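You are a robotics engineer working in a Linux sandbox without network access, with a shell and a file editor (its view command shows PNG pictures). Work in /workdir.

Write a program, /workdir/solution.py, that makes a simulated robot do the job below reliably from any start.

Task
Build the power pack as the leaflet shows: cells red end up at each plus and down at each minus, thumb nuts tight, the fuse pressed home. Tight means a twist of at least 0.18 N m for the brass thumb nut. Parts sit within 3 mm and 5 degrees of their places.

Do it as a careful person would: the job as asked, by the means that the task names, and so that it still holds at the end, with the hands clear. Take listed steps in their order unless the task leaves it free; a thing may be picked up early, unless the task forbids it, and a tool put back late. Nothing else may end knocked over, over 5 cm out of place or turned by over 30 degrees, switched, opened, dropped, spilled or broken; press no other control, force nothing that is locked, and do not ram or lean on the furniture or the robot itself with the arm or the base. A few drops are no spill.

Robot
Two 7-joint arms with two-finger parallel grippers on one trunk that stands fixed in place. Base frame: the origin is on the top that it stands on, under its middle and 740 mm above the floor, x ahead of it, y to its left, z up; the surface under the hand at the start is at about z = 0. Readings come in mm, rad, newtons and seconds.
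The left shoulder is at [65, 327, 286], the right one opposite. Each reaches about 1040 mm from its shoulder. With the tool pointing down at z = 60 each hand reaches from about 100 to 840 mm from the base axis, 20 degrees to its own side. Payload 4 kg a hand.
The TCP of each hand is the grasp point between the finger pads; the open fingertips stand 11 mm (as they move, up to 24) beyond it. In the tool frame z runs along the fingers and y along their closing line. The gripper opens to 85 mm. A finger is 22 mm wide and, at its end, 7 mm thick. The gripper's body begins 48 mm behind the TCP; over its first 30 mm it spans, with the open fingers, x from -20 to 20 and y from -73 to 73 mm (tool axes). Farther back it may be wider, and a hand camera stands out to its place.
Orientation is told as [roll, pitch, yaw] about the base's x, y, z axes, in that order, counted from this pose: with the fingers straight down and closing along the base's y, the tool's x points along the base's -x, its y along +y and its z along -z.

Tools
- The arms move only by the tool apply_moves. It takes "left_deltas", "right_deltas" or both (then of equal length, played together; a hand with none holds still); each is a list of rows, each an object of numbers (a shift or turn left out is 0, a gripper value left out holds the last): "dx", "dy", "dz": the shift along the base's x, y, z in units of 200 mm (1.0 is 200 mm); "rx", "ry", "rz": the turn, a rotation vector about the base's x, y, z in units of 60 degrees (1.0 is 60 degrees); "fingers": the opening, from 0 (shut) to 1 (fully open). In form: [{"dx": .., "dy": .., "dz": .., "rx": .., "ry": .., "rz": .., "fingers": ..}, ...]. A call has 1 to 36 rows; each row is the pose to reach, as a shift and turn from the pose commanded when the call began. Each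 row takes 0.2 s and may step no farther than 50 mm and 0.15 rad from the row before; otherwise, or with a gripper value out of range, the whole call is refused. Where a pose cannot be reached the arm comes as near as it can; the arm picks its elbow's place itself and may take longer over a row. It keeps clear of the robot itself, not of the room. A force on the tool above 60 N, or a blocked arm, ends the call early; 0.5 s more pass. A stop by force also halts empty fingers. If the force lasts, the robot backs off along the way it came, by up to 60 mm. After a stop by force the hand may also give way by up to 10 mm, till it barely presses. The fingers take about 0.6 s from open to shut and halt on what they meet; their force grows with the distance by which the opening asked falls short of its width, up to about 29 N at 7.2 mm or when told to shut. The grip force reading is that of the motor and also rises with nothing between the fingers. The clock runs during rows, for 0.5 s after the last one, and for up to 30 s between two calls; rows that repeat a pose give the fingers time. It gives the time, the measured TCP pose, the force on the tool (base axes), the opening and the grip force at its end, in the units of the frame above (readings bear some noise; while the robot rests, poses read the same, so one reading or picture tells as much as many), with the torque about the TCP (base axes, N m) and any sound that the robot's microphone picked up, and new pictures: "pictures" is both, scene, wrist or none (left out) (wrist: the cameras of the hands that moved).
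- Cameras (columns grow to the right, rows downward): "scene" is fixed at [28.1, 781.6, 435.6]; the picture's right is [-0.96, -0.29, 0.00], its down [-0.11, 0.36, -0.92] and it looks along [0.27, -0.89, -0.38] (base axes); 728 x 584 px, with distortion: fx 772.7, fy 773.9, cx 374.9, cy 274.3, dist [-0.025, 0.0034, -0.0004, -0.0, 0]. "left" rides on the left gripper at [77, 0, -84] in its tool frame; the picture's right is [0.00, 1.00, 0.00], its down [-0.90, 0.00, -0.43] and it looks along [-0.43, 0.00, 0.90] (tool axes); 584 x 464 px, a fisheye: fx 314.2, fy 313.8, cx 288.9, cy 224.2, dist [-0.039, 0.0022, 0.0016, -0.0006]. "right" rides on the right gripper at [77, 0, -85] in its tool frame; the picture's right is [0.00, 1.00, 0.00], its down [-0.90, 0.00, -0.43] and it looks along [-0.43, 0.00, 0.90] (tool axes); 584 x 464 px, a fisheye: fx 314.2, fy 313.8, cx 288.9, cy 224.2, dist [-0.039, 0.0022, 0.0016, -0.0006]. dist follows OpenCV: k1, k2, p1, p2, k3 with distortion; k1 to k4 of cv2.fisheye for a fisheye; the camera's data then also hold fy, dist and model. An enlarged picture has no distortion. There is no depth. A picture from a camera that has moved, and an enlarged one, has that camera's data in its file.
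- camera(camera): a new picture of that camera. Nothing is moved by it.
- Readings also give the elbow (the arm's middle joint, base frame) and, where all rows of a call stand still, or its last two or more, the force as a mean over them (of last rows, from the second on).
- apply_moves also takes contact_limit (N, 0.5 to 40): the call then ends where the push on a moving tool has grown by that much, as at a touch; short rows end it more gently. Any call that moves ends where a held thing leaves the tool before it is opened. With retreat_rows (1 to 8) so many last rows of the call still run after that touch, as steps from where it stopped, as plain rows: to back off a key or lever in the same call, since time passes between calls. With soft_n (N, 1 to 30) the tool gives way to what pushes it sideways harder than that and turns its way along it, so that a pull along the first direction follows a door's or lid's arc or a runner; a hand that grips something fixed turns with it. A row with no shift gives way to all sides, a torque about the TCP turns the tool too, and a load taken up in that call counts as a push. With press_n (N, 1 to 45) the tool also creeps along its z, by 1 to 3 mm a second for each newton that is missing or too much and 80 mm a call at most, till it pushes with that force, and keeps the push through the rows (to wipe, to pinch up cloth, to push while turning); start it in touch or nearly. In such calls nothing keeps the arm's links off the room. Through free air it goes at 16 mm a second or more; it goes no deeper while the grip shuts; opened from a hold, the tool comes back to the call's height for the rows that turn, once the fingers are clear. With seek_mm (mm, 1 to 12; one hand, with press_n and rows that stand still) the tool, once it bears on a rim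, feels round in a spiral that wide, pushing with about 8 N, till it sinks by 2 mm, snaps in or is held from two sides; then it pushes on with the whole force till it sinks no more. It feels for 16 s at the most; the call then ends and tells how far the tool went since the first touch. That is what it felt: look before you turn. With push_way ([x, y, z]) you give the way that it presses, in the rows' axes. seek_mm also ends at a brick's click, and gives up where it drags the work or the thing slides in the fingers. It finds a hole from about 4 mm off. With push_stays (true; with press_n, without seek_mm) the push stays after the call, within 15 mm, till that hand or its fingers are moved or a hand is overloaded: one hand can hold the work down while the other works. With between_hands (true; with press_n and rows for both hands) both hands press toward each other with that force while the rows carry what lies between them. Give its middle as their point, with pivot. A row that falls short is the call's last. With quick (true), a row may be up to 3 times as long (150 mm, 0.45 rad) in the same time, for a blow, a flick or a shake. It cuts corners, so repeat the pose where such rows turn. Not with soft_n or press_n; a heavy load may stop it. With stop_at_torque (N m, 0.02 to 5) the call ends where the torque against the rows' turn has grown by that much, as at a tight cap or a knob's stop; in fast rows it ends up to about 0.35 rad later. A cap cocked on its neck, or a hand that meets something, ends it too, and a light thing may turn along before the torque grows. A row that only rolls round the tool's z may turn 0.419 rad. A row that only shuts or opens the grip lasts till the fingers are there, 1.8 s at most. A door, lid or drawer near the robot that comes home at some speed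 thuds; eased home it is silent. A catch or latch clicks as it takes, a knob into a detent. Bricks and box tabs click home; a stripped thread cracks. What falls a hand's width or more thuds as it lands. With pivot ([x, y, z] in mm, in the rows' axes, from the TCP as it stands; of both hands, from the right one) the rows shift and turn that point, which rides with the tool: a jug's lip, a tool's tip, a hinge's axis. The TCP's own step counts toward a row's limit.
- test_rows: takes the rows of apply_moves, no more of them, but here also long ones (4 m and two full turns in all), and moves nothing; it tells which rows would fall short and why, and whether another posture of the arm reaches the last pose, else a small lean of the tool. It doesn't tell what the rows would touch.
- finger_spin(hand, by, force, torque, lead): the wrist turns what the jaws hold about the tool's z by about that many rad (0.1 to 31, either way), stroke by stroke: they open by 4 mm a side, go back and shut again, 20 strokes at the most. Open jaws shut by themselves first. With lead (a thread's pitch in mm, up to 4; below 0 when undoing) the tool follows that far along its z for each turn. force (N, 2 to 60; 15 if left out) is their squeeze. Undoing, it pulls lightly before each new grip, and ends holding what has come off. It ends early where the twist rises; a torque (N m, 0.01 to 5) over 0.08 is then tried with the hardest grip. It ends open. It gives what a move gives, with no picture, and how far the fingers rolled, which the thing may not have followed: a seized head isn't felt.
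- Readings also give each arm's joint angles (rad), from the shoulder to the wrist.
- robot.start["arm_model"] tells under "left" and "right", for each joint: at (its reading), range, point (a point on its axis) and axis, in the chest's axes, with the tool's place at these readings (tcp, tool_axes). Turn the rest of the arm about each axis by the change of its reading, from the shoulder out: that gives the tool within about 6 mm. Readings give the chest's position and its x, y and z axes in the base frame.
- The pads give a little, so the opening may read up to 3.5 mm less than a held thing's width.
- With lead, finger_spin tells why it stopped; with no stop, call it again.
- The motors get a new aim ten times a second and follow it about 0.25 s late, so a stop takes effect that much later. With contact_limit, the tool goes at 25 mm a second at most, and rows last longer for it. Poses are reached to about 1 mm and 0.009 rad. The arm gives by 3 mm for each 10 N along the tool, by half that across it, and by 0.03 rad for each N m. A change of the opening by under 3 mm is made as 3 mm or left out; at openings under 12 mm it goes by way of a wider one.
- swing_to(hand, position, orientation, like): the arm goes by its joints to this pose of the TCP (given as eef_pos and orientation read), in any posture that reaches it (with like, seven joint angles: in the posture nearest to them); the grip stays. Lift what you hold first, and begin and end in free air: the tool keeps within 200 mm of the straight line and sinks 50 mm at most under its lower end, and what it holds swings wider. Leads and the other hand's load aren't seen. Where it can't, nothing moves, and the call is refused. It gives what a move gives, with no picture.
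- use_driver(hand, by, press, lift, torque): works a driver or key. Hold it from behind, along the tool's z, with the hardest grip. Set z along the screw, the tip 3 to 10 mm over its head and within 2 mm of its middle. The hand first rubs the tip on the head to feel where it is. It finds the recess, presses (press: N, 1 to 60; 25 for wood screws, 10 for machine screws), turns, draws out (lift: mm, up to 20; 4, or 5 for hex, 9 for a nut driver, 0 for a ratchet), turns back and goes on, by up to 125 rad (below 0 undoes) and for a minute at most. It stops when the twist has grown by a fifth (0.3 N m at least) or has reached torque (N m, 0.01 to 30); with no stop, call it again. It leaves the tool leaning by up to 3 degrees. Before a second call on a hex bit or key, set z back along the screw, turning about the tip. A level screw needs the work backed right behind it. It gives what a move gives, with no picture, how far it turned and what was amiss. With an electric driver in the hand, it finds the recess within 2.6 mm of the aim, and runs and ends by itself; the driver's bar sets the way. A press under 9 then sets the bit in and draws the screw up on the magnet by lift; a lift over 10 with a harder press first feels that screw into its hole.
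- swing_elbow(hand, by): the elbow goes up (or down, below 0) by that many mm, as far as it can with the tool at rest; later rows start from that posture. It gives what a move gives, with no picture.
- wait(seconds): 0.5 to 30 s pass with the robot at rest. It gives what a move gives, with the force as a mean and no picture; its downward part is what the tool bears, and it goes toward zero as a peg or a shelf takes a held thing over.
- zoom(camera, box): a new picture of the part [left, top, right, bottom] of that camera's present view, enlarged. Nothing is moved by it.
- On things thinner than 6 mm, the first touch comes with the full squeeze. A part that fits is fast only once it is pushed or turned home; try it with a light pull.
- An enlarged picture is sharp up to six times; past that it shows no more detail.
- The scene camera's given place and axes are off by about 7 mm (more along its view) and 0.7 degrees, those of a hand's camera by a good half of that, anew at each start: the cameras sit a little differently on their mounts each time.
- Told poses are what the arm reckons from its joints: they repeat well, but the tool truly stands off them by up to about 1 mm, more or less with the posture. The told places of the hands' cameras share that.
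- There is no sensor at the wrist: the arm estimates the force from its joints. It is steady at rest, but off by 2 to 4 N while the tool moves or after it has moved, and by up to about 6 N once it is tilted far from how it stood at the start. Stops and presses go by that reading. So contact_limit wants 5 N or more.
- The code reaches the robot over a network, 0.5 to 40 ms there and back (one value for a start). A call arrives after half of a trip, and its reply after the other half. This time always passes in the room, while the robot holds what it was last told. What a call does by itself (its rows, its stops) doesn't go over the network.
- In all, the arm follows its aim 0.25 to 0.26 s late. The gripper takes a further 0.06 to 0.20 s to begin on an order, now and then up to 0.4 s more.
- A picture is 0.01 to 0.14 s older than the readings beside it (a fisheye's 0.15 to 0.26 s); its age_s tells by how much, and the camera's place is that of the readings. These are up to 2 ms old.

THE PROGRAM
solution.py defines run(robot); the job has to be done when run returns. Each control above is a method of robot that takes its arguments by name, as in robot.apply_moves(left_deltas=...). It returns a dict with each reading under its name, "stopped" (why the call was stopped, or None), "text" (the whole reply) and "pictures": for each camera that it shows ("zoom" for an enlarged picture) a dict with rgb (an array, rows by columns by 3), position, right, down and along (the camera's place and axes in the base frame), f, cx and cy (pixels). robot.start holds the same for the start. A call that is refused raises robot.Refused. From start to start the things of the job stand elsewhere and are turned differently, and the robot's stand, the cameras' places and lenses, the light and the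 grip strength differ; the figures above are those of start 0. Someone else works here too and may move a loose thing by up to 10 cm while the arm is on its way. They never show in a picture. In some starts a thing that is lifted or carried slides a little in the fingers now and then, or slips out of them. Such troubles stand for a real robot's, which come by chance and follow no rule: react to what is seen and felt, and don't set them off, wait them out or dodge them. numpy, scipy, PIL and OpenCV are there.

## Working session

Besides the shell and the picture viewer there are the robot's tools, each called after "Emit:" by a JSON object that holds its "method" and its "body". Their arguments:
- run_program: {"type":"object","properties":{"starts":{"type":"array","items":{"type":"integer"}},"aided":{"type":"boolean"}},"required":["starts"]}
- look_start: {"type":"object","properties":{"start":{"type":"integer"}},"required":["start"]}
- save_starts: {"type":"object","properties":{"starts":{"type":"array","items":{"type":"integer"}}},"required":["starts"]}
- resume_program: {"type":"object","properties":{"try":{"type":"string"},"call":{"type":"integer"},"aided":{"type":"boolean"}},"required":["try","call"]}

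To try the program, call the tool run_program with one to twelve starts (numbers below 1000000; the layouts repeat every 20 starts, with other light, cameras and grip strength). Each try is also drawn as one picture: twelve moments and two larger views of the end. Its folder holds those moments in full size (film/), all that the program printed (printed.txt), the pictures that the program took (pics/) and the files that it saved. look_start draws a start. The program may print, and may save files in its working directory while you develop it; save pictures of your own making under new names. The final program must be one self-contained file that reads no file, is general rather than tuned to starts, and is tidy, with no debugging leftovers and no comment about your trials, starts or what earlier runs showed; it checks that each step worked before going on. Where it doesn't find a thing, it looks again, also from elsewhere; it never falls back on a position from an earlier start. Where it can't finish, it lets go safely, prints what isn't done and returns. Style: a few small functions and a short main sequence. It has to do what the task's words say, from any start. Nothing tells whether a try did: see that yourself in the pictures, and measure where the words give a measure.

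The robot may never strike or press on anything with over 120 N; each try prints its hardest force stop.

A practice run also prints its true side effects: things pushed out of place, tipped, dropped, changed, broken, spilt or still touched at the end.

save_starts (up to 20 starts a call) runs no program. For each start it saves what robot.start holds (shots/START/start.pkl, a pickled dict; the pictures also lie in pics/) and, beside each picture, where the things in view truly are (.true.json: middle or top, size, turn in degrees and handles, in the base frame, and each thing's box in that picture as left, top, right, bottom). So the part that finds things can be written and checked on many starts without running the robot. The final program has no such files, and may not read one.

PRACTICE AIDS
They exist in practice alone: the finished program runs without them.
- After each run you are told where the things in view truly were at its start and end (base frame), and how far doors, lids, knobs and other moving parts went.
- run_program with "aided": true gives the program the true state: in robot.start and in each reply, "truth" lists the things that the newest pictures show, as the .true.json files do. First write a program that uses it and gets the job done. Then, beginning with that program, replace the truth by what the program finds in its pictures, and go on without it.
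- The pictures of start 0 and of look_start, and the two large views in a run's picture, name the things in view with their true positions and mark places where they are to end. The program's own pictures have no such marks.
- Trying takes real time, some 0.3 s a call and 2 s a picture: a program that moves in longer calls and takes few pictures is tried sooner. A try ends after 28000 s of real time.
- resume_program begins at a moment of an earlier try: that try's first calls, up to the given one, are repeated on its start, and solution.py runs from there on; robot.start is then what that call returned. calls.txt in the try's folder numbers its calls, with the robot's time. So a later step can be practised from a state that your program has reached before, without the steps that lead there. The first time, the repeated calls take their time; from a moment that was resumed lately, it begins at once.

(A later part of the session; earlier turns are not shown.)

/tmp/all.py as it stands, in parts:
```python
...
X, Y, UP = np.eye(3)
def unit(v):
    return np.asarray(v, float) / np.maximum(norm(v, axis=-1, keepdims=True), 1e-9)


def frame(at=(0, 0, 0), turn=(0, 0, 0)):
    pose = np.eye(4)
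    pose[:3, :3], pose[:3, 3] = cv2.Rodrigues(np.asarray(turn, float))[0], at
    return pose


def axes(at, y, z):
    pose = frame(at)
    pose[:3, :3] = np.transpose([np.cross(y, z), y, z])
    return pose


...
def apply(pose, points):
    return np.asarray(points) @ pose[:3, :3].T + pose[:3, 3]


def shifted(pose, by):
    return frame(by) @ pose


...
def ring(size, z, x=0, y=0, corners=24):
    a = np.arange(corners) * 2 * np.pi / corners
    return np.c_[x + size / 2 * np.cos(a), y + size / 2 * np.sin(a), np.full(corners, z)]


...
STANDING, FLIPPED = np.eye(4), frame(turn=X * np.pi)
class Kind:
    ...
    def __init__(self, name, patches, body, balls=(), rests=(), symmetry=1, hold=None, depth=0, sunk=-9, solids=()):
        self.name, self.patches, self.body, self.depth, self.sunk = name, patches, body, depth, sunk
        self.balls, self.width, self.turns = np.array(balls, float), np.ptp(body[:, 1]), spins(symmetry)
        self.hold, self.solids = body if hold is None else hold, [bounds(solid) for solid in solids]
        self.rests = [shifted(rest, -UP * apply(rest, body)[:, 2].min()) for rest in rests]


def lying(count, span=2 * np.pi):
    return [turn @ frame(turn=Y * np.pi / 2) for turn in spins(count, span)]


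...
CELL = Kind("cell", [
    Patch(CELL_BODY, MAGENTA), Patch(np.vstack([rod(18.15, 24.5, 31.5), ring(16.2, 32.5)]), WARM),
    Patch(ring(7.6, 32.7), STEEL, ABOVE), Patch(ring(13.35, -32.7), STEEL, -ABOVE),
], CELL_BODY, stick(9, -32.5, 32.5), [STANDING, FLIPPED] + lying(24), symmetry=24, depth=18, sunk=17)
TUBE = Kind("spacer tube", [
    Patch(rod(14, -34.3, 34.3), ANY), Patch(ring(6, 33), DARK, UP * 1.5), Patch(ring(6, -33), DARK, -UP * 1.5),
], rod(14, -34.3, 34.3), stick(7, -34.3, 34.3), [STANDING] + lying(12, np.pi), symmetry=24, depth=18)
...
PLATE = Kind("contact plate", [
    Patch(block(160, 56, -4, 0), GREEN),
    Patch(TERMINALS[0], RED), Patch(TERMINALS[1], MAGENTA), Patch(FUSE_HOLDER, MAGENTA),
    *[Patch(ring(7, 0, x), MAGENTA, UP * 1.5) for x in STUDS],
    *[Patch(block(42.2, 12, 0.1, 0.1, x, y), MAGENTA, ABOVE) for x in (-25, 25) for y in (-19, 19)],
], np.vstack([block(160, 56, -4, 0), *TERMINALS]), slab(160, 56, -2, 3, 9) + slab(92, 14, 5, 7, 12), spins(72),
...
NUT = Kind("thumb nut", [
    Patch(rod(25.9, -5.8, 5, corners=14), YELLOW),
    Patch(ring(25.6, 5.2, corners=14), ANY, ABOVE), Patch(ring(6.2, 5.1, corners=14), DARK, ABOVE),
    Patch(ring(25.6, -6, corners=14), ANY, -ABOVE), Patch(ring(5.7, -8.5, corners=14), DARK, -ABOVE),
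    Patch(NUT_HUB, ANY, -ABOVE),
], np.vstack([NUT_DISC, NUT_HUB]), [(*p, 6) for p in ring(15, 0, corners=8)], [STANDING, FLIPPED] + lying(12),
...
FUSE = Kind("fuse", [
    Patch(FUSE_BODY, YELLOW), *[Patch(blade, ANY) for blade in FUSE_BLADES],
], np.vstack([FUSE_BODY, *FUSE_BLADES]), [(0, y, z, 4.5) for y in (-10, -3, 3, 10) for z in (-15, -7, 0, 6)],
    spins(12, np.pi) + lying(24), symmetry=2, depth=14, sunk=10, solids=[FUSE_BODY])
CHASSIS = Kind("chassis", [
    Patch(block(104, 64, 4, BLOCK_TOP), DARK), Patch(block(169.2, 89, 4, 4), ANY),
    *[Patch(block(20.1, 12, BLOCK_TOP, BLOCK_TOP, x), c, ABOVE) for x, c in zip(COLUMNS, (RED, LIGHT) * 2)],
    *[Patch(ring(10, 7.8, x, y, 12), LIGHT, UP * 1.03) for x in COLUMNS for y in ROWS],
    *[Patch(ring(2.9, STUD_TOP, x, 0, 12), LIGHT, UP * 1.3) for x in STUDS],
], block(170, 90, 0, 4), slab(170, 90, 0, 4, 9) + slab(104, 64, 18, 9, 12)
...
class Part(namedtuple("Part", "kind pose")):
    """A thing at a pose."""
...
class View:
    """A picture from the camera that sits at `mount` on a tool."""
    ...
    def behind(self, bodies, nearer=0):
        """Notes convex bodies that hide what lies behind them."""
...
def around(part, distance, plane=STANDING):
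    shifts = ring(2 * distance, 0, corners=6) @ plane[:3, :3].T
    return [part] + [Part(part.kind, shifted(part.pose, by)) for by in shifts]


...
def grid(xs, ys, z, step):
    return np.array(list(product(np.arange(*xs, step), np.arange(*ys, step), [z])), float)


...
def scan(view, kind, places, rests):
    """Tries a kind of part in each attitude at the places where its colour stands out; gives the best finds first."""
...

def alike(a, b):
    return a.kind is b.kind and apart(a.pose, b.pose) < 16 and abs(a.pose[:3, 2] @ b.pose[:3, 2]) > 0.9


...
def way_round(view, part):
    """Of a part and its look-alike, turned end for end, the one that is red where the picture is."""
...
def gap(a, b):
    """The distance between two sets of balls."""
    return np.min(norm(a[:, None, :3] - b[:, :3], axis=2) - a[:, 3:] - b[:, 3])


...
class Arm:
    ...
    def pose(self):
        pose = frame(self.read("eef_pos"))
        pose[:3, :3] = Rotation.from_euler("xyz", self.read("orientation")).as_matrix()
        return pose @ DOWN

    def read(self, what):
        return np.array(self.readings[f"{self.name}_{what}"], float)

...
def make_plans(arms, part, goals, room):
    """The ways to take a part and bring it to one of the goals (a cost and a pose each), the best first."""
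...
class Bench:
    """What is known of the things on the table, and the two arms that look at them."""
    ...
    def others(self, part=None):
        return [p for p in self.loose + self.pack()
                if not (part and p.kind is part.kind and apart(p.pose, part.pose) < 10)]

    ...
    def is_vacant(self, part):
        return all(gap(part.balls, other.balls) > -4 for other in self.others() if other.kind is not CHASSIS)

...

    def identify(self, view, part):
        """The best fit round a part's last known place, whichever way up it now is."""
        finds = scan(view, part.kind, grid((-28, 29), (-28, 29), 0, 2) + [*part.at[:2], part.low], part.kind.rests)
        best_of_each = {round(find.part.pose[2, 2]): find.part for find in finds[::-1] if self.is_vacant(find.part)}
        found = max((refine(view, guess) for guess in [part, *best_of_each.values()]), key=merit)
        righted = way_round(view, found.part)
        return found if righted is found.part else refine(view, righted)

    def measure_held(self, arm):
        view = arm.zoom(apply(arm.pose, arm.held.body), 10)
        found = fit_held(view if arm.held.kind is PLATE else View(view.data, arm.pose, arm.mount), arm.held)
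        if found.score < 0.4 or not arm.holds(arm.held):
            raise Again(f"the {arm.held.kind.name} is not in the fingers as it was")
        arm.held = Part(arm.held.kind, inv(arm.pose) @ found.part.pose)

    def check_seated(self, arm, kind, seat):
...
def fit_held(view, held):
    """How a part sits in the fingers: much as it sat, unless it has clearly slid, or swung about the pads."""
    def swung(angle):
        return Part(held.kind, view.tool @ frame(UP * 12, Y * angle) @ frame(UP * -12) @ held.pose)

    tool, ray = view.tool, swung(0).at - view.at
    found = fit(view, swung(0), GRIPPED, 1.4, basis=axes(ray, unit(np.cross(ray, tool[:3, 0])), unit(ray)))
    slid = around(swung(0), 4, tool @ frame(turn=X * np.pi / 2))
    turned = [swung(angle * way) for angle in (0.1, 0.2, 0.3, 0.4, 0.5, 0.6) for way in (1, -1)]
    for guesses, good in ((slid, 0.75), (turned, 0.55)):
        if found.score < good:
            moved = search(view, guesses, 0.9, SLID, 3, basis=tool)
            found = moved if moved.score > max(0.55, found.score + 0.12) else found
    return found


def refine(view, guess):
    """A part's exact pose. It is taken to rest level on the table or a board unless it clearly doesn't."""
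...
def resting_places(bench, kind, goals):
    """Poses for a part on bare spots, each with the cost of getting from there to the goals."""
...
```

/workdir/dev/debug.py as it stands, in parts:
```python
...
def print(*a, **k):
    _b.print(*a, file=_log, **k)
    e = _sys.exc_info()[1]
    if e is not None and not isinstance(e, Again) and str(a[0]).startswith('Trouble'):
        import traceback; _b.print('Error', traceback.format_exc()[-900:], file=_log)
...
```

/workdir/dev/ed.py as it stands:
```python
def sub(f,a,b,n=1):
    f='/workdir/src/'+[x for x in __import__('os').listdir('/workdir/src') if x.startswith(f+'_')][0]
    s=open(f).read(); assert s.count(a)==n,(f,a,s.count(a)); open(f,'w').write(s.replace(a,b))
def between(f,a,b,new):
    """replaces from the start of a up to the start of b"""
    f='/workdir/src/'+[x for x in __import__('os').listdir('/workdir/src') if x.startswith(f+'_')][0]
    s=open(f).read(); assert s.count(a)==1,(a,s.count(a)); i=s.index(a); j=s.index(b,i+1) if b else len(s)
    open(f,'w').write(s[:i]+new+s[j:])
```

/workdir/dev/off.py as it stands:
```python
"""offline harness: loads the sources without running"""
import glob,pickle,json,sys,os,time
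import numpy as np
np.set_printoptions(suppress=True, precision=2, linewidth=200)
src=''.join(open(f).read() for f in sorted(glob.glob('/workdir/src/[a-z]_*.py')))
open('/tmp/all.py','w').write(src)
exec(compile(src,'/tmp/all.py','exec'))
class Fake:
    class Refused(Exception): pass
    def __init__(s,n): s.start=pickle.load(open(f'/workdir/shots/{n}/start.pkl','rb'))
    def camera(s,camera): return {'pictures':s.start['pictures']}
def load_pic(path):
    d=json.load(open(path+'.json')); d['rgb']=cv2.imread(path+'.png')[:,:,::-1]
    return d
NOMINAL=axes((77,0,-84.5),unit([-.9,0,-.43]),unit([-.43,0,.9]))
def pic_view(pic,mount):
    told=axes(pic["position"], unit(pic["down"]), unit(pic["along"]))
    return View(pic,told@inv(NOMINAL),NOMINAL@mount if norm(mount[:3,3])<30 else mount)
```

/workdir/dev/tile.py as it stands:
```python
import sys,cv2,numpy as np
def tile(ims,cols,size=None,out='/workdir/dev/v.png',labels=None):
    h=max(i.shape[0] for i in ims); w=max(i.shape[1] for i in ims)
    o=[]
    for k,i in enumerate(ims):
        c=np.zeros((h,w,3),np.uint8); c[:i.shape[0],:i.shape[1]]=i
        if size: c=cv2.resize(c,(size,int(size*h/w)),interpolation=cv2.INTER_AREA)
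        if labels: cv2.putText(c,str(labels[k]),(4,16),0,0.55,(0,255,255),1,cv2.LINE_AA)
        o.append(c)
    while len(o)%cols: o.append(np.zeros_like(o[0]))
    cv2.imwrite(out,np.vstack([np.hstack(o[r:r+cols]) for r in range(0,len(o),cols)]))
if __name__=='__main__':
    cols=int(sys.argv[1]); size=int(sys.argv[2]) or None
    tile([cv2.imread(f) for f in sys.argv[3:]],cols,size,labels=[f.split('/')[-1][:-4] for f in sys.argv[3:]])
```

```bash
cd /workdir; cat dev/log.py | head -20; grep -n "  RED cell 0.[23]" runs/041*/log.txt; grep -n "^STEP\|Trouble\|SURVEY\|PLAN\|HELD\|left the tool\|SEATED\|RED" runs/041_start114/log.txt | sed -n '12,95p' | cut -c1-230
```

```text
#!/usr/bin/env python3
"""log.py try from to [width]: compact log between two line numbers or patterns"""
import sys,re,glob
d=glob.glob('/workdir/runs/*'+sys.argv[1]+'*')[0]; L=open(d+'/log.txt').read().split('\n')
def pos(p,after=0):
    if p.isdigit(): return int(p)
    for i in range(after,len(L)):
        if re.search(p,L[i]): return i
    return len(L)
a=pos(sys.argv[2]); b=pos(sys.argv[3],a+1); w=int(sys.argv[4]) if len(sys.argv)>4 else 170
fits=[]
def tidy(s): return re.sub(r'\[ +','[',re.sub(r' +',' ',s.strip())).replace(' ]',']').replace('. ',' ').replace('.]',']')
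def flush():
    global fits
    if fits:
        kinds={}
        for f in fits: kinds.setdefault(f.split(' s=')[0].split(' ',1)[1],[]).append(f)
        for k,fs in kinds.items(): print('  ',max(fs,key=lambda f:float(f.split(' s=')[1][:4]))[:w],f'(of {len(fs)})' if len(fs)>1 else '')
    fits=[]
for l in L[a:b]:
runs/041_start114/log.txt:1694:  RED cell 0.27 n24 kept
65:SURVEY leaflet [516. -80.   0.] spots 26 [('cont', 426, -304, 1), ('cell', 407, 172, 1), ('cell', 360, 175, 1), ('cell', 360, 245, 1), ('cell', 262, 250, 1), ('cell', 412, 245, -1), ('cell', 312, 247, -1), ('cell', 310, 177, -1
66:STEP 1 install cell real 348
70:  PLAN cell [407.5 172.5  40.5] [ 303.17 -115.56   40.28] ('left', 0.34, 'lean', 0, 0) 21.8s
102:  RED cell 0.93 n24 kept
103:  PLAN cell [408.2 173.2  40.5] [ 303.17 -115.56   40.28] ('left', 0.09, 'lean', 0, 0) 11.4s
112:  HELD cell s=0.88 d [-0.03  0.28 -0.11] turn [0.1 0.2 0. ]
115:  RED chassis 0.92 n8 kept
118:  HELD cell s=0.81 d [ 0.01 -0.03  0.03] turn [ 0. -0.  0.]
126:  RED cell 0.94 n24 kept
127:  SEATED cell True at [ 303.36 -115.26   40.48] up truth pack cell [303.0, -116.0, 40.0] 0
128:STEP 2 install cell real 406
130:  PLAN cell [360.  175.   40.5] [300.55 -79.37  40.42] ('left', 0.59, 'lean', 0, 0) 4.2s
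162:  RED cell 0.93 n24 kept
163:  PLAN cell [358.47 174.68  40.5 ] [300.55 -79.37  40.42] ('left', 0.63, 'lean', 0, 0) 7.2s
191:  HELD cell s=0.40 d [-0.03  0.6  -0.06] turn [-0.1  0.2  0. ]
192:Trouble: the cell is not in the fingers as it was.
218:  HELD cell s=0.39 d [-0.31  0.59 -0.15] turn [-0.1  0.  -0. ]
219:Trouble: the cell is not in the fingers as it was.
229:  PLAN cell [299.8   -0.08  47.8 ] [300.12 -79.16  39.92] ('left', 0.01, 'lean', 0, 0) 8.1s
269:  RED cell 0.68 n24 kept
270:  PLAN cell [299.03  -0.01  34.01] [300.12 -79.16  39.92] ('left', 0.03, 'lean', 0, 0) 8.7s
279:  HELD cell s=0.83 d [-0.5   0.24  0.13] turn [ 0.  -0.3 -0.1]
283:  HELD cell s=0.81 d [-0.14 -0.04  0.26] turn [ 0.  -0.  -0.1]
291:  RED cell 0.73 n24 kept
292:  SEATED cell True at [299.99 -79.26  40.02] up truth pack cell [300.0, -79.0, 40.0] 0
293:STEP 3 install cell real 593
295:  PLAN cell [360.  245.   40.5] [ 352.66 -111.23   40.18] ('left', 0.74, 'lean', 10, 10) 8.7s
327:  RED cell 0.75 n24 kept
328:  PLAN cell [360.56 244.94  40.5 ] [ 352.66 -111.23   40.18] ('left', 0.61, 'lean', 10, 10) 10.1s
335:  #158 283.4 l apply n8  p[361.1 242.5 185.5] o[-0.3 -9.7 91. ] F[ 0.9 -0.6 -0.2] M[ 0.07  0.07 -0.21] w0.0/34.5 q[ 0.1  0.2 -0.3  2.   0.3  1.   0.9] stopped in row 8 (left hand): the held thing left the tool; the commanded p
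356:  HELD cell s=0.02 d [-0.36  0.09 -0.2 ] turn [ 0.  0. -0.]
357:Trouble: the cell is not in the fingers as it was.
369:SURVEY leaflet [516. -84.   0.] spots 26 [('cont', 430, -308, 1), ('cell', 260, 250, 1), ('cell', 257, 180, -1), ('cell', 307, 177, -1), ('cell', 312, 247, -1), ('cell', 412, 245, -1), ('cell', 392, 242, 1), ('fuse', 202, -305
370:  PLAN cell [260.  250.   40.5] [ 353.03 -110.96   40.25] ('right', 0.23, 'lean', 0, 0) 10.3s
402:  RED cell 0.88 n24 kept
403:  PLAN cell [261.44 247.47  40.5 ] [ 353.03 -110.96   40.25] ('right', 0.26, 'lean', 0, 0) 5.1s
412:  HELD cell s=0.85 d [-0.01 -0.01 -0.1 ] turn [-0.1  0.2  0. ]
416:  HELD cell s=0.83 d [ 0.   -0.01 -0.02] turn [-0.  0. -0.]
424:  RED cell 1.05 n24 kept
425:  SEATED cell True at [ 353.05 -111.17   40.51] up truth pack cell [353.0, -111.0, 40.0] 0
426:STEP 4 install cell real 873
428:  PLAN cell [392.5 242.5  40.5] [350.14 -75.29  40.55] ('right', 0.82, 'lean', 0, 0) 1.7s
478:  RED cell 0.96 n24 kept
479:Trouble: the cell is not where it was.
494:SURVEY leaflet [516. -72.   0.] spots 30 [('cont', 430, -308, 1), ('cell', 312, 247, -1), ('cell', 310, 177, -1), ('cell', 257, 177, -1), ('cell', 412, 245, -1), ('cell', 385, 235, 0), ('fuse', 205, -305, 0), ('thum', 212, -41
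495:  PLAN cell [385.   235.    17.15] [349.87 -75.22  40.86] None 0.3s
496:  PLAN cell [312.5 247.5  40.5] [349.87 -75.22  40.86] None 2.0s
497:  PLAN cell [310.  177.5  40.5] [349.87 -75.22  40.86] None 2.1s
498:  PLAN cell [257.5 177.5  40.5] [349.87 -75.22  40.86] None 2.8s
499:  PLAN cell [412.5 245.   40.5] [349.87 -75.22  40.86] None 2.4s
511:  PLAN cell [385.   235.    17.15] [ 200.  -120.    36.5] ('right', 22.9, 'lean', 0, 15) 20.9s
561:  RED cell 0.93 n24 kept
562:Trouble: the cell is not where it was.
577:SURVEY leaflet [520. -72.   0.] spots 29 [('cont', 434, -308, 1), ('cell', 310, 177, -1), ('cell', 312, 247, -1), ('cell', 257, 177, -1), ('cell', 412, 242, -1), ('cell', 345, -82, 1), ('fuse', 205, -305, 0), ('thum', 217, -25
578:  PLAN cell [345.  -82.5  40.5] [349.76 -75.35  40.65] ('left', 0.51, 'lean', 0, 0) 10.0s
628:  RED cell 0.62 n21 kept
629:Trouble: the cell is not where it was.
642:SURVEY leaflet [512. -68.   0.] spots 26 [('cont', 430, -308, 1), ('cell', 312, 247, -1), ('cell', 307, 177, -1), ('cell', 257, 180, -1), ('cell', 412, 245, -1), ('cell', 375, 267, 0), ('fuse', 205, -305, 0), ('thum', 215, -25
643:  PLAN cell [375.   267.5   17.15] [349.86 -75.48  40.32] None 0.3s
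644:  PLAN cell [312.5 247.5  40.5] [349.86 -75.48  40.32] None 2.7s
645:  PLAN cell [307.5 177.5  40.5] [349.86 -75.48  40.32] None 2.4s
646:  PLAN cell [257.5 180.   40.5] [349.86 -75.48  40.32] None 2.8s
647:  PLAN cell [412.5 245.   40.5] [349.86 -75.48  40.32] None 3.0s
648:  PLAN cell [375.   267.5   17.15] [200.  -80.   36.5] ('right', 14.91, 'lean', 10, 5) 10.3s
698:  RED cell 0.07 n24 kept
699:Trouble: the cell is not where it was.
714:SURVEY leaflet [516. -72.   0.] spots 29 [('cont', 426, -316, 1), ('cell', 257, 180, -1), ('cell', 312, 247, -1), ('cell', 310, 177, -1), ('cell', 412, 242, -1), ('cell', 392, 242, 1), ('fuse', 205, -305, 0), ('thum', 212, -41
715:  PLAN cell [392.5 242.5  40.5] [350.13 -75.14  40.69] ('left', 0.82, 'lean', 0, 0) 8.1s
765:  RED cell 0.91 n24 kept
766:Trouble: the cell is not where it was.
779:SURVEY leaflet [520. -72.   0.] spots 29 [('cont', 434, -308, 1), ('cell', 310, 177, -1), ('cell', 257, 177, -1), ('cell', 412, 242, -1), ('cell', 310, 245, -1), ('cell', 422, -265, -1), ('fuse', 205, -307, 0), ('thum', 217, -
780:  PLAN cell [310.  177.5  40.5] [349.97 -75.33  40.17] None 0.9s
781:  PLAN cell [257.5 177.5  40.5] [349.97 -75.33  40.17] None 0.9s
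782:  PLAN cell [412.5 242.5  40.5] [349.97 -75.33  40.17] None 0.8s
783:  PLAN cell [310.  245.   40.5] [349.97 -75.33  40.17] None 0.8s
784:  PLAN cell [ 422.5 -265.    40.5] [349.97 -75.33  40.17] None 1.2s
785:  PLAN cell [310.  177.5  40.5] [ 200.  -120.    36.5] ('right', 26.84, 'lean', 50, 40) 13.8s
835:  RED cell 0.02 n24 kept
836:  PLAN cell [304.31 176.9   40.5 ] [349.97 -75.33  40.17] None 1.3s
837:  PLAN cell [257.5 177.5  40.5] [349.97 -75.33  40.17] None 1.2s
838:  PLAN cell [412.5 242.5  40.5] [349.97 -75.33  40.17] None 1.3s
839:  PLAN cell [310.  245.   40.5] [349.97 -75.33  40.17] None 1.6s
840:  PLAN cell [ 422.5 -265.    40.5] [349.97 -75.33  40.17] None 1.2s
841:  PLAN cell [304.31 176.9   40.5 ] [ 200.  -120.    36.5] ('right', 26.4, 'lean', 50, 40) 19.9s
```

```bash
cd /workdir; python3 dev/log.py 041_start114 163 220 150; python3 dev/log.py 041_start114 426 480 150;  python3 dev/log.py 041_start114 511 563 150; python3 dev/log.py 041_start114 714 767 150
```

```text
#92 181.9 l n1 p[360 175 134.3] o[0.1 -0.2 15] F[-1.6 -1.3 0.6] w30.8/0.0
#93 183.1 l n3 p[358.6 174.4 134] o[0.1 -0.2 26.9] F[-0.5 -0.5 -1] w30.8/0.1
#94 183.9 l n1 p[358.4 174.8 101.3] o[0.2 -0.1 26.9] F[-0.5 0.1 -0.2] w30.8/0.1
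#95 185.3 l n3 {c: 7} p[358.5 174.7 79] o[0.1 -0.2 26.9] F[0.7 -1 -0.3] w30.8/0.1
FEEL left 0.1
#96 186.4 l n1 p[358.5 174.8 79.2] o[0.1 -0.2 26.9] F[0.8 -0.8 0.1] w17.9/43.0
#97 188.6 l n8 p[358.5 174.4 184.4] o[0.1 -0.1 26.9] F[-2.6 -1.4 -1] w17.7/42.4
   fit94 cell s=0.45 at[355.9 173.93 142.23] d[0.38 0.63 0.3] turn[0.2 -0.1 -0] z[-0 0 1] (of 20)
HELD cell s=0.40 d [-0.03 0.6 -0.06] turn [-0.1 0.2 0]
Trouble: the cell is not in the fingers as it was.
#100 191.0 l n2 p[358.5 174.5 199.8] o[0.1 -0.2 26.9] F[0.4 -0.2 -1.4] w17.7/42.5
#101 193.6 l n10 p[289.5 -0.1 269.9] o[-0.2 -0.2 90.2] F[-0.3 -0.4 -0.4] w17.7/42.6
   fit111 chassis s=0.99 at[338.55 -94.2 -0.15] d[-0.8 0.26 -0.31] turn[0.2 -0 0.1] z[-0 -0 1] 
#106 197.3 l n4 p[299.7 -79.3 189.8] o[0.1 -0.7 79.6] F[-0.9 -0.6 -2.1] w17.7/42.9
   fit112 chassis s=0.98 at[339.1 -94.14 0.08] d[0.55 0.06 0.23] turn[-0 -0.1 -0.1] z[-0 -0 1] 
   fit116 cell s=0.44 at[299.04 -78.84 146.05] d[-1.95 0.63 1.39] turn[-0.1 -0 -0] z[0 -0.01 1] (of 20)
HELD cell s=0.39 d [-0.31 0.59 -0.15] turn [-0.1 0 -0]
Trouble: the cell is not in the fingers as it was.
#111 200.9 l n2 p[299.7 -79.1 205.4] o[0.1 -0.7 79.6] F[-0.8 -1.8 -2.1] w17.7/43.1
PLAN cell [392.5 242.5 40.5] [350.14 -75.29 40.55] ('right', 0.82, 'lean', 0, 0) 1.7s
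#214 394.2 r n10 p[392.3 243 133.3] o[0.1 -0.1 -0.1] F[-1.2 1 -0.1] w26.5/0.0
   fit270 cell s=0.56 at[392.18 242.02 43.43] d[1.18 2.12 2.93] turn[-0 0 -0.5] z[0 0 1] (of 48)
RED cell 0.96 n24 kept
Trouble: the cell is not where it was.
#217 397.7 r n1 p[391.8 241.9 133.6] o[0.2 -0.1 -0.2] F[-1.5 1.3 0] w30.4/0.1
#256 486.5 r n25 p[384.6 234.5 133.2] o[-0.1 0 165.2] F[-0.6 1.2 -0.1] w84.9/0.0
   fit348 cell s=0.42 at[393.68 240.88 44.43] d[0.27 -0.72 1.19] turn[-1 0.9 -1.3] z[0.02 0.02 1] (of 48)
RED cell 0.93 n24 kept
Trouble: the cell is not where it was.
#259 489.8 r n1 p[384.5 234.4 133.7] o[-0.1 0.1 165.2] F[-0.5 1.4 -0.1] w84.9/0.1
PLAN cell [392.5 242.5 40.5] [350.13 -75.14 40.69] ('left', 0.82, 'lean', 0, 0) 8.1s
#349 724.0 l n14 p[392.1 242.4 134] o[0.2 -0.1 180] F[-2.9 -2.2 -0.3] w84.9/0.1
   fit470 cell s=0.50 at[392.5 241.85 42.52] d[1.5 -3.25 2.02] turn[-0 0 -0.8] z[0 0 1] (of 48)
RED cell 0.91 n24 kept
Trouble: the cell is not where it was.
#352 727.2 l n1 p[392.1 242.4 134.1] o[0.3 -0.1 180] F[-2.9 -2.2 -0.4] w84.9/0.1
```

```bash
cd /workdir; D=runs/041_start114; python3 dev/tile.py 3 584 $D/fit094.jpg $D/fit116.jpg $D/fit270.jpg $D/fit348.jpg $D/fit470.jpg $D/$(grep -B40 "RED cell 0.27" $D/log.txt | grep -o "fit[0-9]* cell s=0.[0-9]*" | sort -t= -k2 | tail -1 | cut -d' ' -f1).jpg
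```

```text
(no output)
```

View /workdir/dev/v.png

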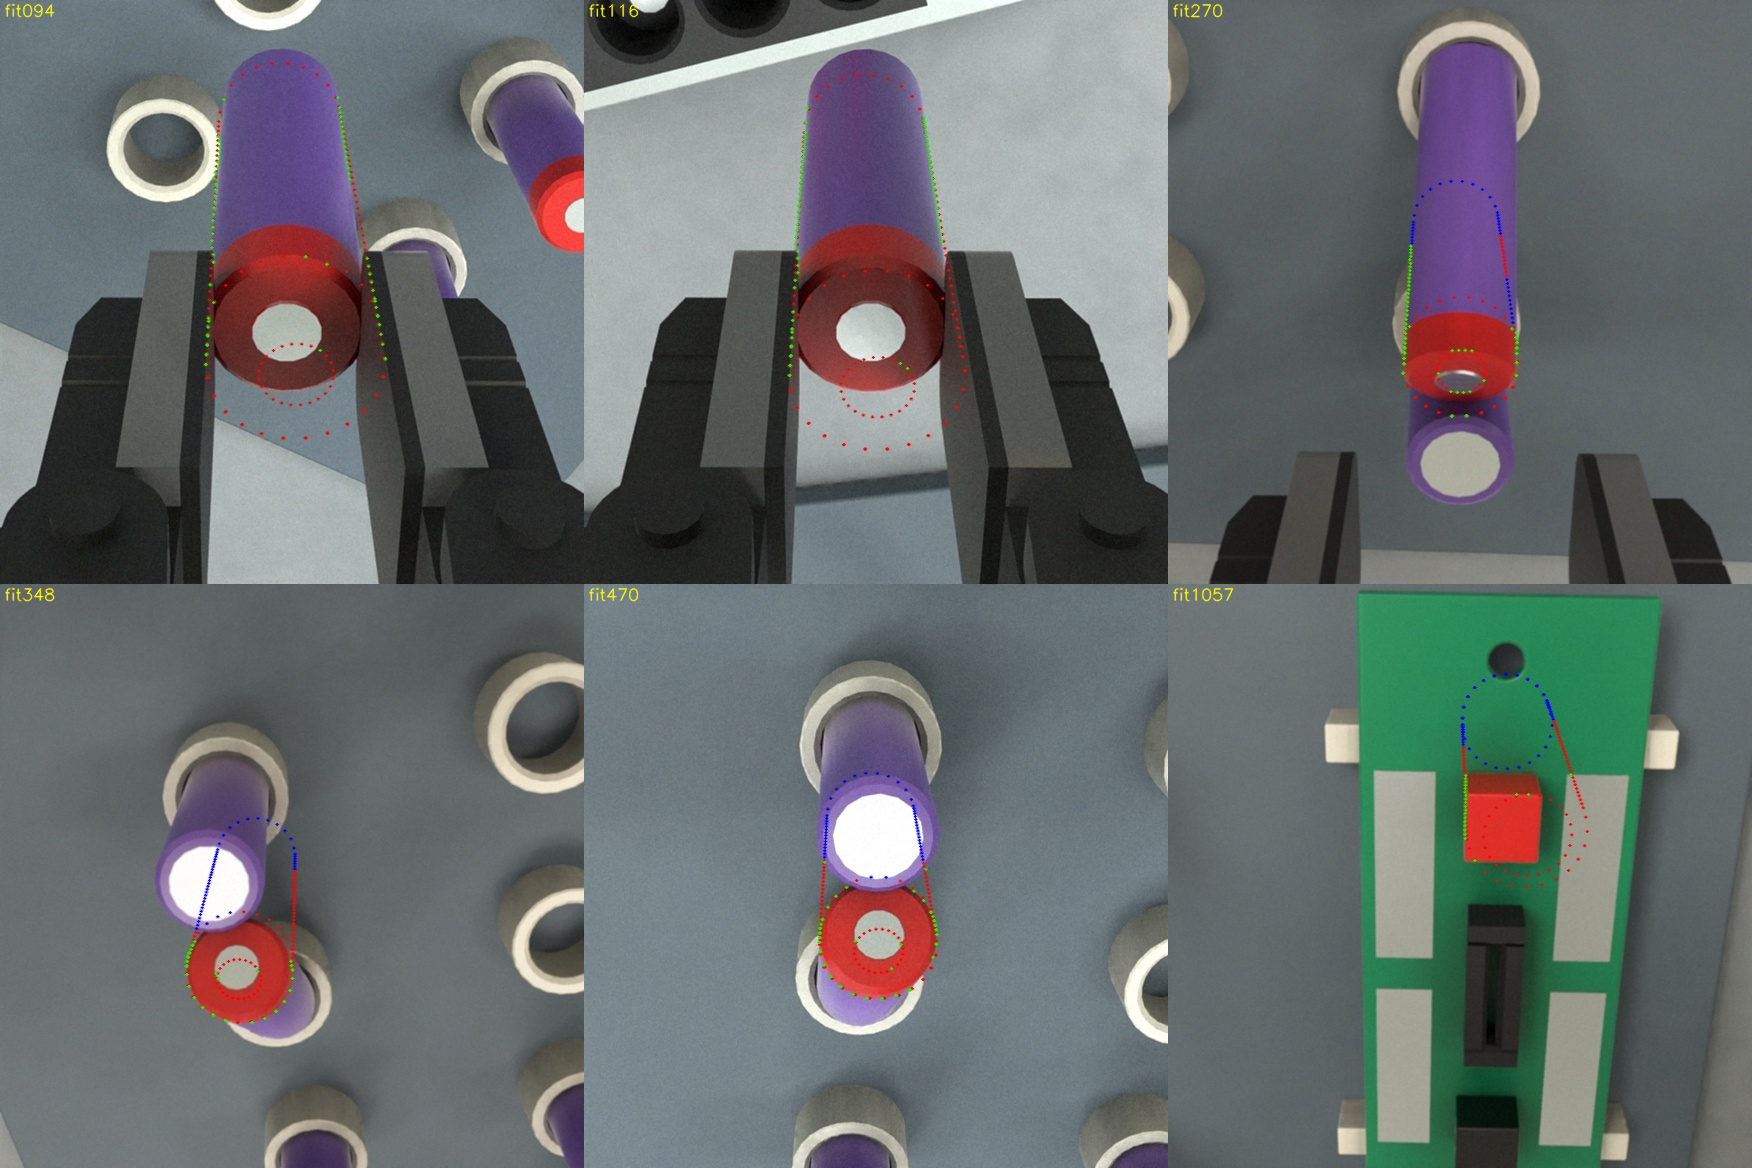

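```bash
cd /workdir; grep -n "^STEP\|Trouble\|SURVEY\|PLAN\|HELD\|left the tool\|SEATED\|RED" runs/041_start113/log.txt | sed -n '/STEP 11/,/STEP 12/p' | cut -c1-170; echo; grep -n "^STEP\|Trouble\|SURVEY\|PLAN\|HELD\|left the tool\|SEATED\|test_rows" runs/041_start115/log.txt | sed -n '/STEP 8/,/STEP 9/p' | sed -n '/did not close/,$p' | sed 's/ *\] */] /g; s/\[ */[/g; s/  */ /g' | cut -c1-150
```

```text
654:STEP 11 install contact plate real 755
656:  PLAN contact plate [ 422. -248.   24.] [217.11  -2.16  77.02] ('left', 1.4, 'lean', 0, 0) 0.7s
664:  RED contact plate -0.02 n24 kept
665:  PLAN contact plate [ 421.85 -247.33   24.1 ] [217.11  -2.16  77.02] ('left', 0.98, 'lean', 0, 0) 1.1s
681:  HELD contact plate s=0.74 d [ 0.01 -0.23 -0.73] turn [-0.2 -0.1 -0.1]
685:  #338 471.4 l apply n2  p[217.2  -2.4 148.2] o[ 0.6  0.  54.5] F[ 0.5  0.3 -1.4] M[-0.15  0.15  0.01] w0.0/22.5 q[ 0.6  0.5 -0.8  2.   0.4  0.9  0.6] stopped in row 
686:Trouble: the left hand did not get there: stopped in row 2 (left hand): the held thing left the tool; the commanded pose is now the measured one.
698:SURVEY leaflet [520. -28.   0.] spots 47 [('fuse', 205, -242, 1), ('thum', 212, -342, 1), ('thum', 192, -182, 1)]
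699:Trouble: no contact plate is to be seen.
712:SURVEY leaflet [528. -28.   0.] spots 33 [('fuse', 205, -242, 0), ('thum', 192, -182, 1), ('thum', 215, -342, 1)]
713:Trouble: no contact plate is to be seen.
726:SURVEY leaflet [528. -28.   0.] spots 46 [('cont', 154, 40, 1), ('fuse', 207, -242, 0), ('thum', 215, -342, 1), ('thum', 192, -182, 1)]
727:  PLAN contact plate [154.  40.  12.] [215.79  -2.2   76.49] ('right', 1.7, 'lean', 0, 0) 6.0s
753:  RED contact plate 1.01 n24 kept
754:  PLAN contact plate [161.72  36.05  17.11] [215.79  -2.2   76.49] ('right', 3.06, 'lean', 30, 10) 1.2s
763:  HELD contact plate s=0.94 d [ 0.12  0.09 -0.29] turn [ 0.2 -0.3  0. ]
770:  HELD contact plate s=0.94 d [ 0.67 -0.    4.98] turn [ 0.1 -0.2 -0.1]
780:  RED contact plate 0.96 n24 kept
781:  SEATED contact plate True at [216.67  -2.56  77.61] up truth contact plate [216.0, -3.0, 81.0] 0
782:STEP 12 fit_nut  real 1161

808:Trouble: the fingers did not close on the cell.
821:SURVEY leaflet [508. 24. 0.] spots 19 [('cont', 430, -232, 1), ('cell', 407, 65, 0), ('fuse', 242, -217, 1), ('thum', 205, -317, 1), ('thum', 247,
822: PLAN cell [407.5 65. 17.15] [294.63 92.23 40.79] None 0.1s
823: PLAN cell [407.5 65. 17.15] [200. -40. 36.5] ('right', 40.74, 'lean', 10, 10) 19.0s
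856: PLAN cell [410.08 63.34 9.15] [294.63 92.23 40.79] None 0.1s
857: PLAN cell [410.08 63.34 9.15] [200. -40. 36.5] ('right', 42.1, 'lean', 20, 20) 16.7s
866: HELD cell s=0.81 d [-0.03 0.04 0.03] turn [0. 0.2 0.] 
873: PLAN cell [199.44 -39.67 9.35] [294.63 92.23 40.79] None 0.3s
874: PLAN cell [199.44 -39.67 9.35] [200. 60. 36.5] ('right', 40.66, 'lean', 10, 10) 15.1s
907: PLAN cell [199.6 -39.57 9.17] [294.63 92.23 40.79] None 0.3s
908: PLAN cell [199.6 -39.57 9.17] [200. 60. 36.5] ('right', 40.58, 'lean', 10, 10) 9.8s
917: HELD cell s=0.76 d [-0.3 -0.01 -0.02] turn [-0. 0.1 -0.1] 
924: PLAN cell [200.39 0.1 9.24] [294.63 92.23 40.79] None 0.1s
925: PLAN cell [200.39 0.1 9.24] [200. 100. 36.5] ('right', 40.49, 'lean', 10, 10) 7.5s
958: PLAN cell [200.69 0.28 9.23] [294.63 92.23 40.79] None 0.1s
959: PLAN cell [200.69 0.28 9.23] [200. 100. 36.5] ('right', 40.49, 'lean', 10, 10) 7.2s
969: HELD cell s=0.79 d [-0.19 -0.04 -0.03] turn [-0.1 -0.1 -0.6] 
976:Trouble: the cell cannot be brought to its seat.
989:SURVEY leaflet [508. 20. 0.] spots 20 [('cont', 430, -232, 1), ('cell', 205, 40, 0), ('fuse', 242, -217, 1), ('thum', 205, -317, 1), ('thum', 247,
990: PLAN cell [205. 40. 17.15] [295.64 92.6 40.39] None 0.1s
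991: PLAN cell [205. 40. 17.15] [200. 120. 36.5] ('left', 17.77, 'lean', 42, 48) 16.8s
1024: PLAN cell [200.88 41.84 9.15] [295.64 92.6 40.39] None 0.2s
1025: PLAN cell [200.88 41.84 9.15] [420. -40. 36.5] ('left', 41.02, 'lean', 10, 10) 13.5s
1034: HELD cell s=0.76 d [0.36 0.05 -0.01] turn [-0. -0.2 0.] 
1041: PLAN cell [439.44 -60.27 10.58] [295.64 92.6 40.39] None 0.1s
1042: PLAN cell [439.44 -60.27 10.58] [200. 120. 36.5] ('left', 40.15, 'lean', 0, 0) 11.2s
1091: PLAN cell [439.01 -60.72 9.21] [295.64 92.6 40.39] None 0.1s
1092: PLAN cell [439.01 -60.72 9.21] [200. 120. 36.5] ('left', 40.07, 'lean', 0, 0) 11.7s
1108: HELD cell s=0.69 d [-0.39 0.06 -0.37] turn [-0. -0.1 -0.] 
1115: PLAN cell [440.31 39.53 11.68] [295.64 92.6 40.39] None 0.2s
1116: test_rows left left hand would fall short: row 24, 25, 26 (row 24: joint 6, 7 at its end (1 is at the shoulder); short by 2.0 mm and 0.209 rad; 
1117: PLAN cell [440.31 39.53 11.68] [200. 120. 36.5] ('left', 13.83, 'lean', 42, 48) 7.0s
1166: PLAN cell [439.67 38.46 9.15] [295.64 92.6 40.39] None 0.2s
1167: PLAN cell [439.67 38.46 9.15] [200. 120. 36.5] ('left', 13.74, 'lean', 42, 48) 9.3s
1176: HELD cell s=0.76 d [0.05 -0.01 0.37] turn [-0.2 -0.1 0.3] 
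1183:Trouble: the cell cannot be brought to its seat.
1196:SURVEY leaflet [512. 20. 0.] spots 19 [('cont', 434, -228, 1), ('cell', 417, 87, -1), ('fuse', 242, -215, 1), ('thum', 205, -317, 1), ('thum', 24
1197: PLAN cell [417.5 87.5 40.5] [294.74 91.94 40.74] ('right', 1.22, 'lean', 0, 0) 7.8s
1230: PLAN cell [420.13 81.74 32.5] [294.74 91.94 40.74] ('right', 1.24, 'lean', 0, 0) 2.2s
1246: HELD cell s=0.71 d [-0.13 0.01 -0.11] turn [0.4 0.1 -0.] 
1257: HELD cell s=0.66 d [-0.02 -0.04 0.01] turn [0. -0. 0.] 
1266: SEATED cell True at [295.68 92.39 40.45] down truth pack cell [296.0, 92.0, 40.0] 180
1267:STEP 9 install spacer tube real 2289
```

```bash
cd /workdir; python3 - <<'E'
import glob,pickle,numpy as np
np.set_printoptions(suppress=True,precision=1,linewidth=200)
for f in sorted(glob.glob('runs/0[34]*/held.pkl')):
    if not any(k in f for k in ('037','038','041')): continue
    for h in pickle.load(open(f,'rb')):
        d=h['new'][:3,3]-h['pose'][:3,3]; g=-h['tool'][2,:3]
        if np.linalg.norm(d)>2.5 or h['score']<0.5 and h['score']>0.15: print(f.split('/')[1],h['step'],h['kind'][:5],round(h['score'],2),'d',d,'g',g,h['n'])
E
```

```text
038_start48 14 fuse 0.71 d [-1.8 -0.2  2.5] g [ 0.7 -0.   0.7] 596
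038_start57 14 fuse 0.91 d [-1.5 -0.   2.3] g [0.7 0.  0.7] 834
038_start59 14 fuse 0.73 d [-1.7 -0.   5.1] g [ 0.2 -0.   1. ] 726
038_start61 14 fuse 0.87 d [-1.4 -0.1  2.2] g [0.7 0.  0.7] 678
038_start63 4 cell 0.27 d [ 0.  -0.1  0. ] g [ 0. -0.  1.] 237
038_start63 5 cell 0.78 d [0.4 0.2 8.6] g [ 0. -0.  1.] 311
038_start67 14 fuse 0.88 d [-1.2  0.   2.2] g [ 0.7 -0.   0.7] 552
038_start69 12 thumb 0.74 d [-2.  -0.   2.5] g [-0.  0.  1.] 534
038_start70 3 cell 0.81 d [1.2 0.7 9.5] g [ 0.2 -0.   1. ] 146
038_start70 14 fuse 0.84 d [-1.8  0.1  2.6] g [-0.7  0.   0.7] 625
041_start103 14 fuse 0.77 d [-1.8  0.3  1.9] g [-0. -0.  1.] 636
041_start105 11 conta 0.9 d [ 0.1 -0.2  5.1] g [0. 0. 1.] 461
041_start105 13 thumb 0.8 d [ 1.9 -0.1 -2.3] g [-0.2 -0.   1. ] 638
041_start111 14 fuse 0.81 d [ 0.2 -0.1 -2.8] g [ 0. -0.  1.] 771
041_start111 14 fuse 0.9 d [-1.6  0.1  2.4] g [0.7 0.  0.7] 814
041_start112 14 fuse 0.86 d [-1.4  0.1  2.4] g [0.7 0.  0.7] 584
041_start113 11 conta 0.94 d [ 0.7 -0.   5. ] g [0.2 0.  1. ] 429
041_start114 2 cell 0.4 d [-0.   0.6 -0.1] g [ 0. -0.  1.] 110
041_start114 2 cell 0.39 d [-0.3  0.6 -0.2] g [ 0. -0.  1.] 132
041_start114 4 cell 0.8 d [ 2.   0.  -3.7] g [ 0.8 -0.   0.6] 569
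041_start114 4 cell 0.81 d [ 2.2  0.6 -4.5] g [ 0.8 -0.   0.6] 945
041_start115 7 cell 0.49 d [-0. -0.  0.] g [-0.2 -0.   1. ] 375
```

```bash
cd /workdir; ls dev | tr '\n' ' '; grep -l held.pkl dev/*.py; cat dev/held2.py 2>/dev/null | head -30
```

```text
build.sh debug.py ed.py exp1.py exp10.py exp11.py exp12.py exp13.py exp14.py exp2.py exp3.py exp4.py exp5.py exp6.py exp7.py exp8.py exp9.py findz.py fuse_geo.py fuse_held.pkl fuse_held2.pkl geo1.py geo2.py held_data.py lib0.py log.py looks.py off.py q1.pkl scenes0.png scenes1.png scenes2.png scenes3.png sheet.py sum.sh surv.py surv2.py t105.py tile.py tscan.py v.png vis0.py zooms.py dev/debug.py
dev/exp11.py
dev/exp12.py
dev/fuse_geo.py
dev/held_data.py
```

```bash
cd /workdir; cat dev/held_data.py | head -30; cat > /tmp/e.py <<'E'
exec(open('/workdir/dev/ed.py').read())
sub('f','''    slid = around(swung(0), 4, tool @ frame(turn=X * np.pi / 2))
''','''    sunk = [Part(held.kind, shifted(swung(0).pose, way * by)) for by in (4, 8, 12) for way in (tool[:3, 2], -UP)]
    slid = around(swung(0), 4, tool @ frame(turn=X * np.pi / 2)) + sunk
''')
sub('a','''        self.rests = [shifted(rest, -UP * apply(rest, body)[:, 2].min()) for rest in rests]
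''','''        self.rests = [self.grounded(rest) for rest in rests]

    def grounded(self, attitude):
        return shifted(attitude, -UP * apply(attitude, self.body)[:, 2].min())
''')
between('f','''    def identify(''','''    def measure_held''','''    def identify(self, view, part):
        """The best fit round a part's last known place, whichever way up it now is, even if it leans on something."""
        def likeliest(rests):
            finds = scan(view, part.kind, grid((-28, 29), (-28, 29), 0, 2) + [*part.at[:2], part.low], rests)
            return {round(find.part.pose[2, 2]): find.part for find in finds[::-1] if self.is_vacant(find.part)}

        guesses = [part, *likeliest(part.kind.rests).values()]
        fits = [refine(view, guess) for guess in guesses]
        if max(found.score for found in fits) < 0.65:
            fits += [refine(view, leaning) for guess in guesses[1:] for leaning in likeliest(leanings(guess)).values()]
        found = max(fits, key=merit)
        righted = way_round(view, found.part)
        return found if righted is found.part else refine(view, righted)

''')
sub('c','''def alike(a, b):''','''def leanings(part):
    """The attitudes of a part if it is tipped toward any side."""
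    tips = [frame(turn=axis * angle) for axis in ring(2, 0, corners=16) for angle in (0.25, 0.5, 0.75)]
    return [part.kind.grounded(tip @ shifted(part.pose, -part.at)) for tip in tips]


def alike(a, b):''')
E
python3 /tmp/e.py; cat > dev/t114.py <<'E'
exec(open('/workdir/dev/off.py').read())
import re
D='/workdir/runs/041_start114/'
st=pickle.load(open(D+'step04.pkl','rb')); K={k.name:k for k in (CELL,TUBE,PLATE,NUT,FUSE,CHASSIS)}
b=Bench.__new__(Bench); b.chassis=Part(CHASSIS,st['chassis'][1]); b.fitted=[(K[k],s) for k,s in st['fitted']]
pics={int(os.path.basename(j).split('_')[0]):j[:-5] for j in glob.glob(D+'pics/*_zoom.json')}
for at,arm,guess in (((392.3,243,133.3),1,Part(CELL,frame((392.5,242.5,40.5)))),((384.6,234.5,133.2),1,Part(CELL,frame((385,235,17.15))@lying(24)[3])),((392.1,242.4,134),0,Part(CELL,frame((392.5,242.5,40.5))))):
    for n,p in sorted(pics.items()):
        d=json.load(open(p+'.json')); told=axes(d['position'],unit(d['down']),unit(d['along']))@inv(NOMINAL)
        if norm(told[:3,3]-at)<3.5:
            pic=load_pic(p); told[:3,3]=at; v=View(pic,told,st['arms'][arm][0])
            b.loose=[Part(K[k],q) for k,q in st['loose'] if norm(q[:2,3]-(392,242))>5]
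            v.behind([o.body for o in b.others() if o.kind not in (CHASSIS,PLATE)])
            t=time.time(); f=b.identify(v,guess); print(n,round(f.score,2),f.part.at,f.part.pose[:3,2],round(time.time()-t,1))
E
python3 dev/t114.py
```

```text
"""collects the in-hand pictures of earlier tries with the poses that were logged"""
exec(open('/workdir/dev/off.py').read())
import re
def vec(s): return np.array(s.split(),float)
def collect(folder,name,width):
    L=open(folder+'/log.txt').read().split('\n'); pics=[]
    for j in sorted(glob.glob(folder+'/pics/*_zoom.json'),key=lambda p:int(os.path.basename(p).split('_')[0])):
        d=json.load(open(j)); pics.append((j[:-5],np.array(d['position']),d['f']))
    st=pickle.load(open(folder+'/step01.pkl','rb')); mounts={'l':st['arms'][0][0],'r':st['arms'][1][0]}
    out=[]; last=None; used=-1; fresh=False; grasp=None; lastw=0
    for l in L:
        m=re.match(r'\s*#(\d+) [\d.]+ ([lr]) \w+ .*p\[([^]]*)\] o\[([^]]*)\].* w([\d.]+)/',l)
        if m:
            P=frame(vec(m[3])); P[:3,:3]=Rotation.from_euler('xyz',vec(m[4]),degrees=True).as_matrix(); P=P@DOWN
            last=(m[2],P,float(m[5]),int(m[1])); fresh=True
        m=re.match(r'\s*fit(\d+) '+name+r' s=([\d.]+) at\[([^]]*)\] d\[([^]]*)\] turn\[([^]]*)\] z\[([^]]*)\]',l)
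        if m and fresh and abs(last[2]-width)<1.2 and norm(vec(m[3])-last[1][:3,3])<60:
            fresh=False; cam=apply(last[1],[77,0,-84.5])
            c=[(i,p) for i,p in enumerate(pics) if i>used and norm(p[1]-cam)<3]
            if not c: continue
            c=[x for x in c if x[0]<=c[0][0]+2]; i,p=max(c,key=lambda x:x[1][2]) if name!='thumb nut' else c[-1]; used=i
            z=unit(vec(m[6])); y=last[1][:3,1]; y=unit(y-z*(y@z))
            out.append(dict(pic=p[0],arm=last[0],tool=last[1],pose=axes(vec(m[3]),y,z),mount=mounts[last[0]],call=last[3],fit=int(m[1]),score=float(m[2]),run=os.path.basename(folder)))
    return out
if __name__=='__main__':
    D=[e for f in sorted(glob.glob('/workdir/runs/030_*'))+sorted(glob.glob('/workdir/runs/028_*')) for e in collect(f,'fuse',29.2)]
    pickle.dump(D,open('/workdir/dev/fuse_held.pkl','wb'))
    for k,e in enumerate(D):
        h=inv(e['tool'])@e['pose']; print(k,e['run'],e['call'],e['arm'],e['score'],h[:3,3],round(np.degrees(np.arctan2(h[0,2],h[2,2])),1),os.path.basename(e['pic']))
247 0.94 [377.65 244.13  46.51] [ 0.55 -0.04  0.84] 3.4
392 0.9 [387.86 244.15  40.43] [ 0.48 -0.01  0.88] 2.6
292 0.81 [381.18 248.53  45.63] [ 0.43 -0.22  0.88] 3.2
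247 0.74 [374.7  245.81  40.43] [-0.48  0.05 -0.88] 3.4
392 0.85 [375.46 243.12  47.01] [ 0.59 -0.04  0.81] 3.1
```

```bash
cd /workdir; cat > /tmp/e.py <<'E'
exec(open('/workdir/dev/ed.py').read())
between('g','def resting_places','def first_plan','''def resting_places(bench, kind, goals):
    """Poses for a part on bare spots, each with the cost of going on to the goals, if need be by standing it up."""
    room, places = bench.room(), []
    spots = [spot for spot in bench.spots if gap(np.array([[*spot, 0]]), room.balls) > 50]
    stable = [rest for rest in kind.rests if not (kind is FUSE and Part(kind, rest).upright)]
    for spot in spots[::len(spots) // 5 + 1]:
        stages = []
        for part in (Part(kind, shifted(rest, spot)) for rest in stable[:1] + stable[1::2]):
            onward = make_plans(bench.arms, part, goals if part.upright else goals + stages, room) if goals else []
            poses = [(onward[0].cost + 2 if onward else 60, part.pose @ turn) for turn in kind.turns]
            places += poses
            stages += poses if onward and part.upright else []
    return places


''')
E
python3 /tmp/e.py; cat > dev/t115.py <<'E'
exec(open('/workdir/dev/off.py').read())
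D='/workdir/runs/041_start115/'
st=pickle.load(open(D+'step08.pkl','rb')); K={k.name:k for k in (CELL,TUBE,PLATE,NUT,FUSE,CHASSIS)}
b=Bench(Fake(15)); b.chassis=Part(CHASSIS,st['chassis'][1]); b.fitted=[(K[k],s) for k,s in st['fitted']]
b.leaflet,b.spots=st['leaflet'],st['spots']; rest=[Part(K[k],q) for k,q in st['loose'] if k!='cell']
goals=[(0,b.chassis.pose@frame((37.5,18,40.3))@FLIPPED@t) for t in CELL.turns]
allspots=list(b.spots)
for name,pose in [(f'lying{i}',shifted(CELL.rests[2+i],(410,63,0))) for i in range(0,24,4)]+[('up',shifted(CELL.rests[0],(410,63,0)))]:
    b.spots=list(allspots); out=[name]; t=time.time()
    for k in range(5):
        part=Part(CELL,pose); b.loose=rest+[part]
        p=make_plans(b.arms,part,goals,b.room(part))
        if p: out.append(f'direct {p[0].cost:.0f}'); break
        p=make_plans(b.arms,part,resting_places(b,CELL,goals),b.room(part))
        if not p: out.append('NONE'); break
        p=p[0]; pose=p.end@inv(p.grasp)@p.part.pose; out.append(f'{p.cost:.0f}->{pose[:2,3].round()} z{pose[2,2]:.0f}')
        b.spots=[s for s in b.spots if norm((s-pose[:3,3])[:2])>30]
    print(*out,f'{time.time()-t:.0f}s',sep=' | ')
E
ls shots | tr '\n' ' '; python3 dev/t115.py
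```

```text
0 1 10 11 12 13 14 15 16 17 18 19 2 3 4 5 6 7 8 9 lying0 | 17->[420.   0.] z0 | 15->[200. 120.] z-1 | direct 1 | 43s
lying4 | 17->[420. -60.] z0 | 14->[420.  80.] z-1 | direct 1 | 47s
lying8 | 15->[200. 120.] z-1 | direct 1 | 23s
lying12 | 17->[420.   0.] z0 | 15->[200. 120.] z-1 | direct 1 | 39s
lying16 | 16->[200. 120.] z-1 | direct 1 | 23s
lying20 | 18->[420. -60.] z0 | 14->[420.  80.] z-1 | direct 1 | 47s
up | 32->[420.  -0.] z0 | 15->[420. 100.] z-1 | direct 1 | 54s
```

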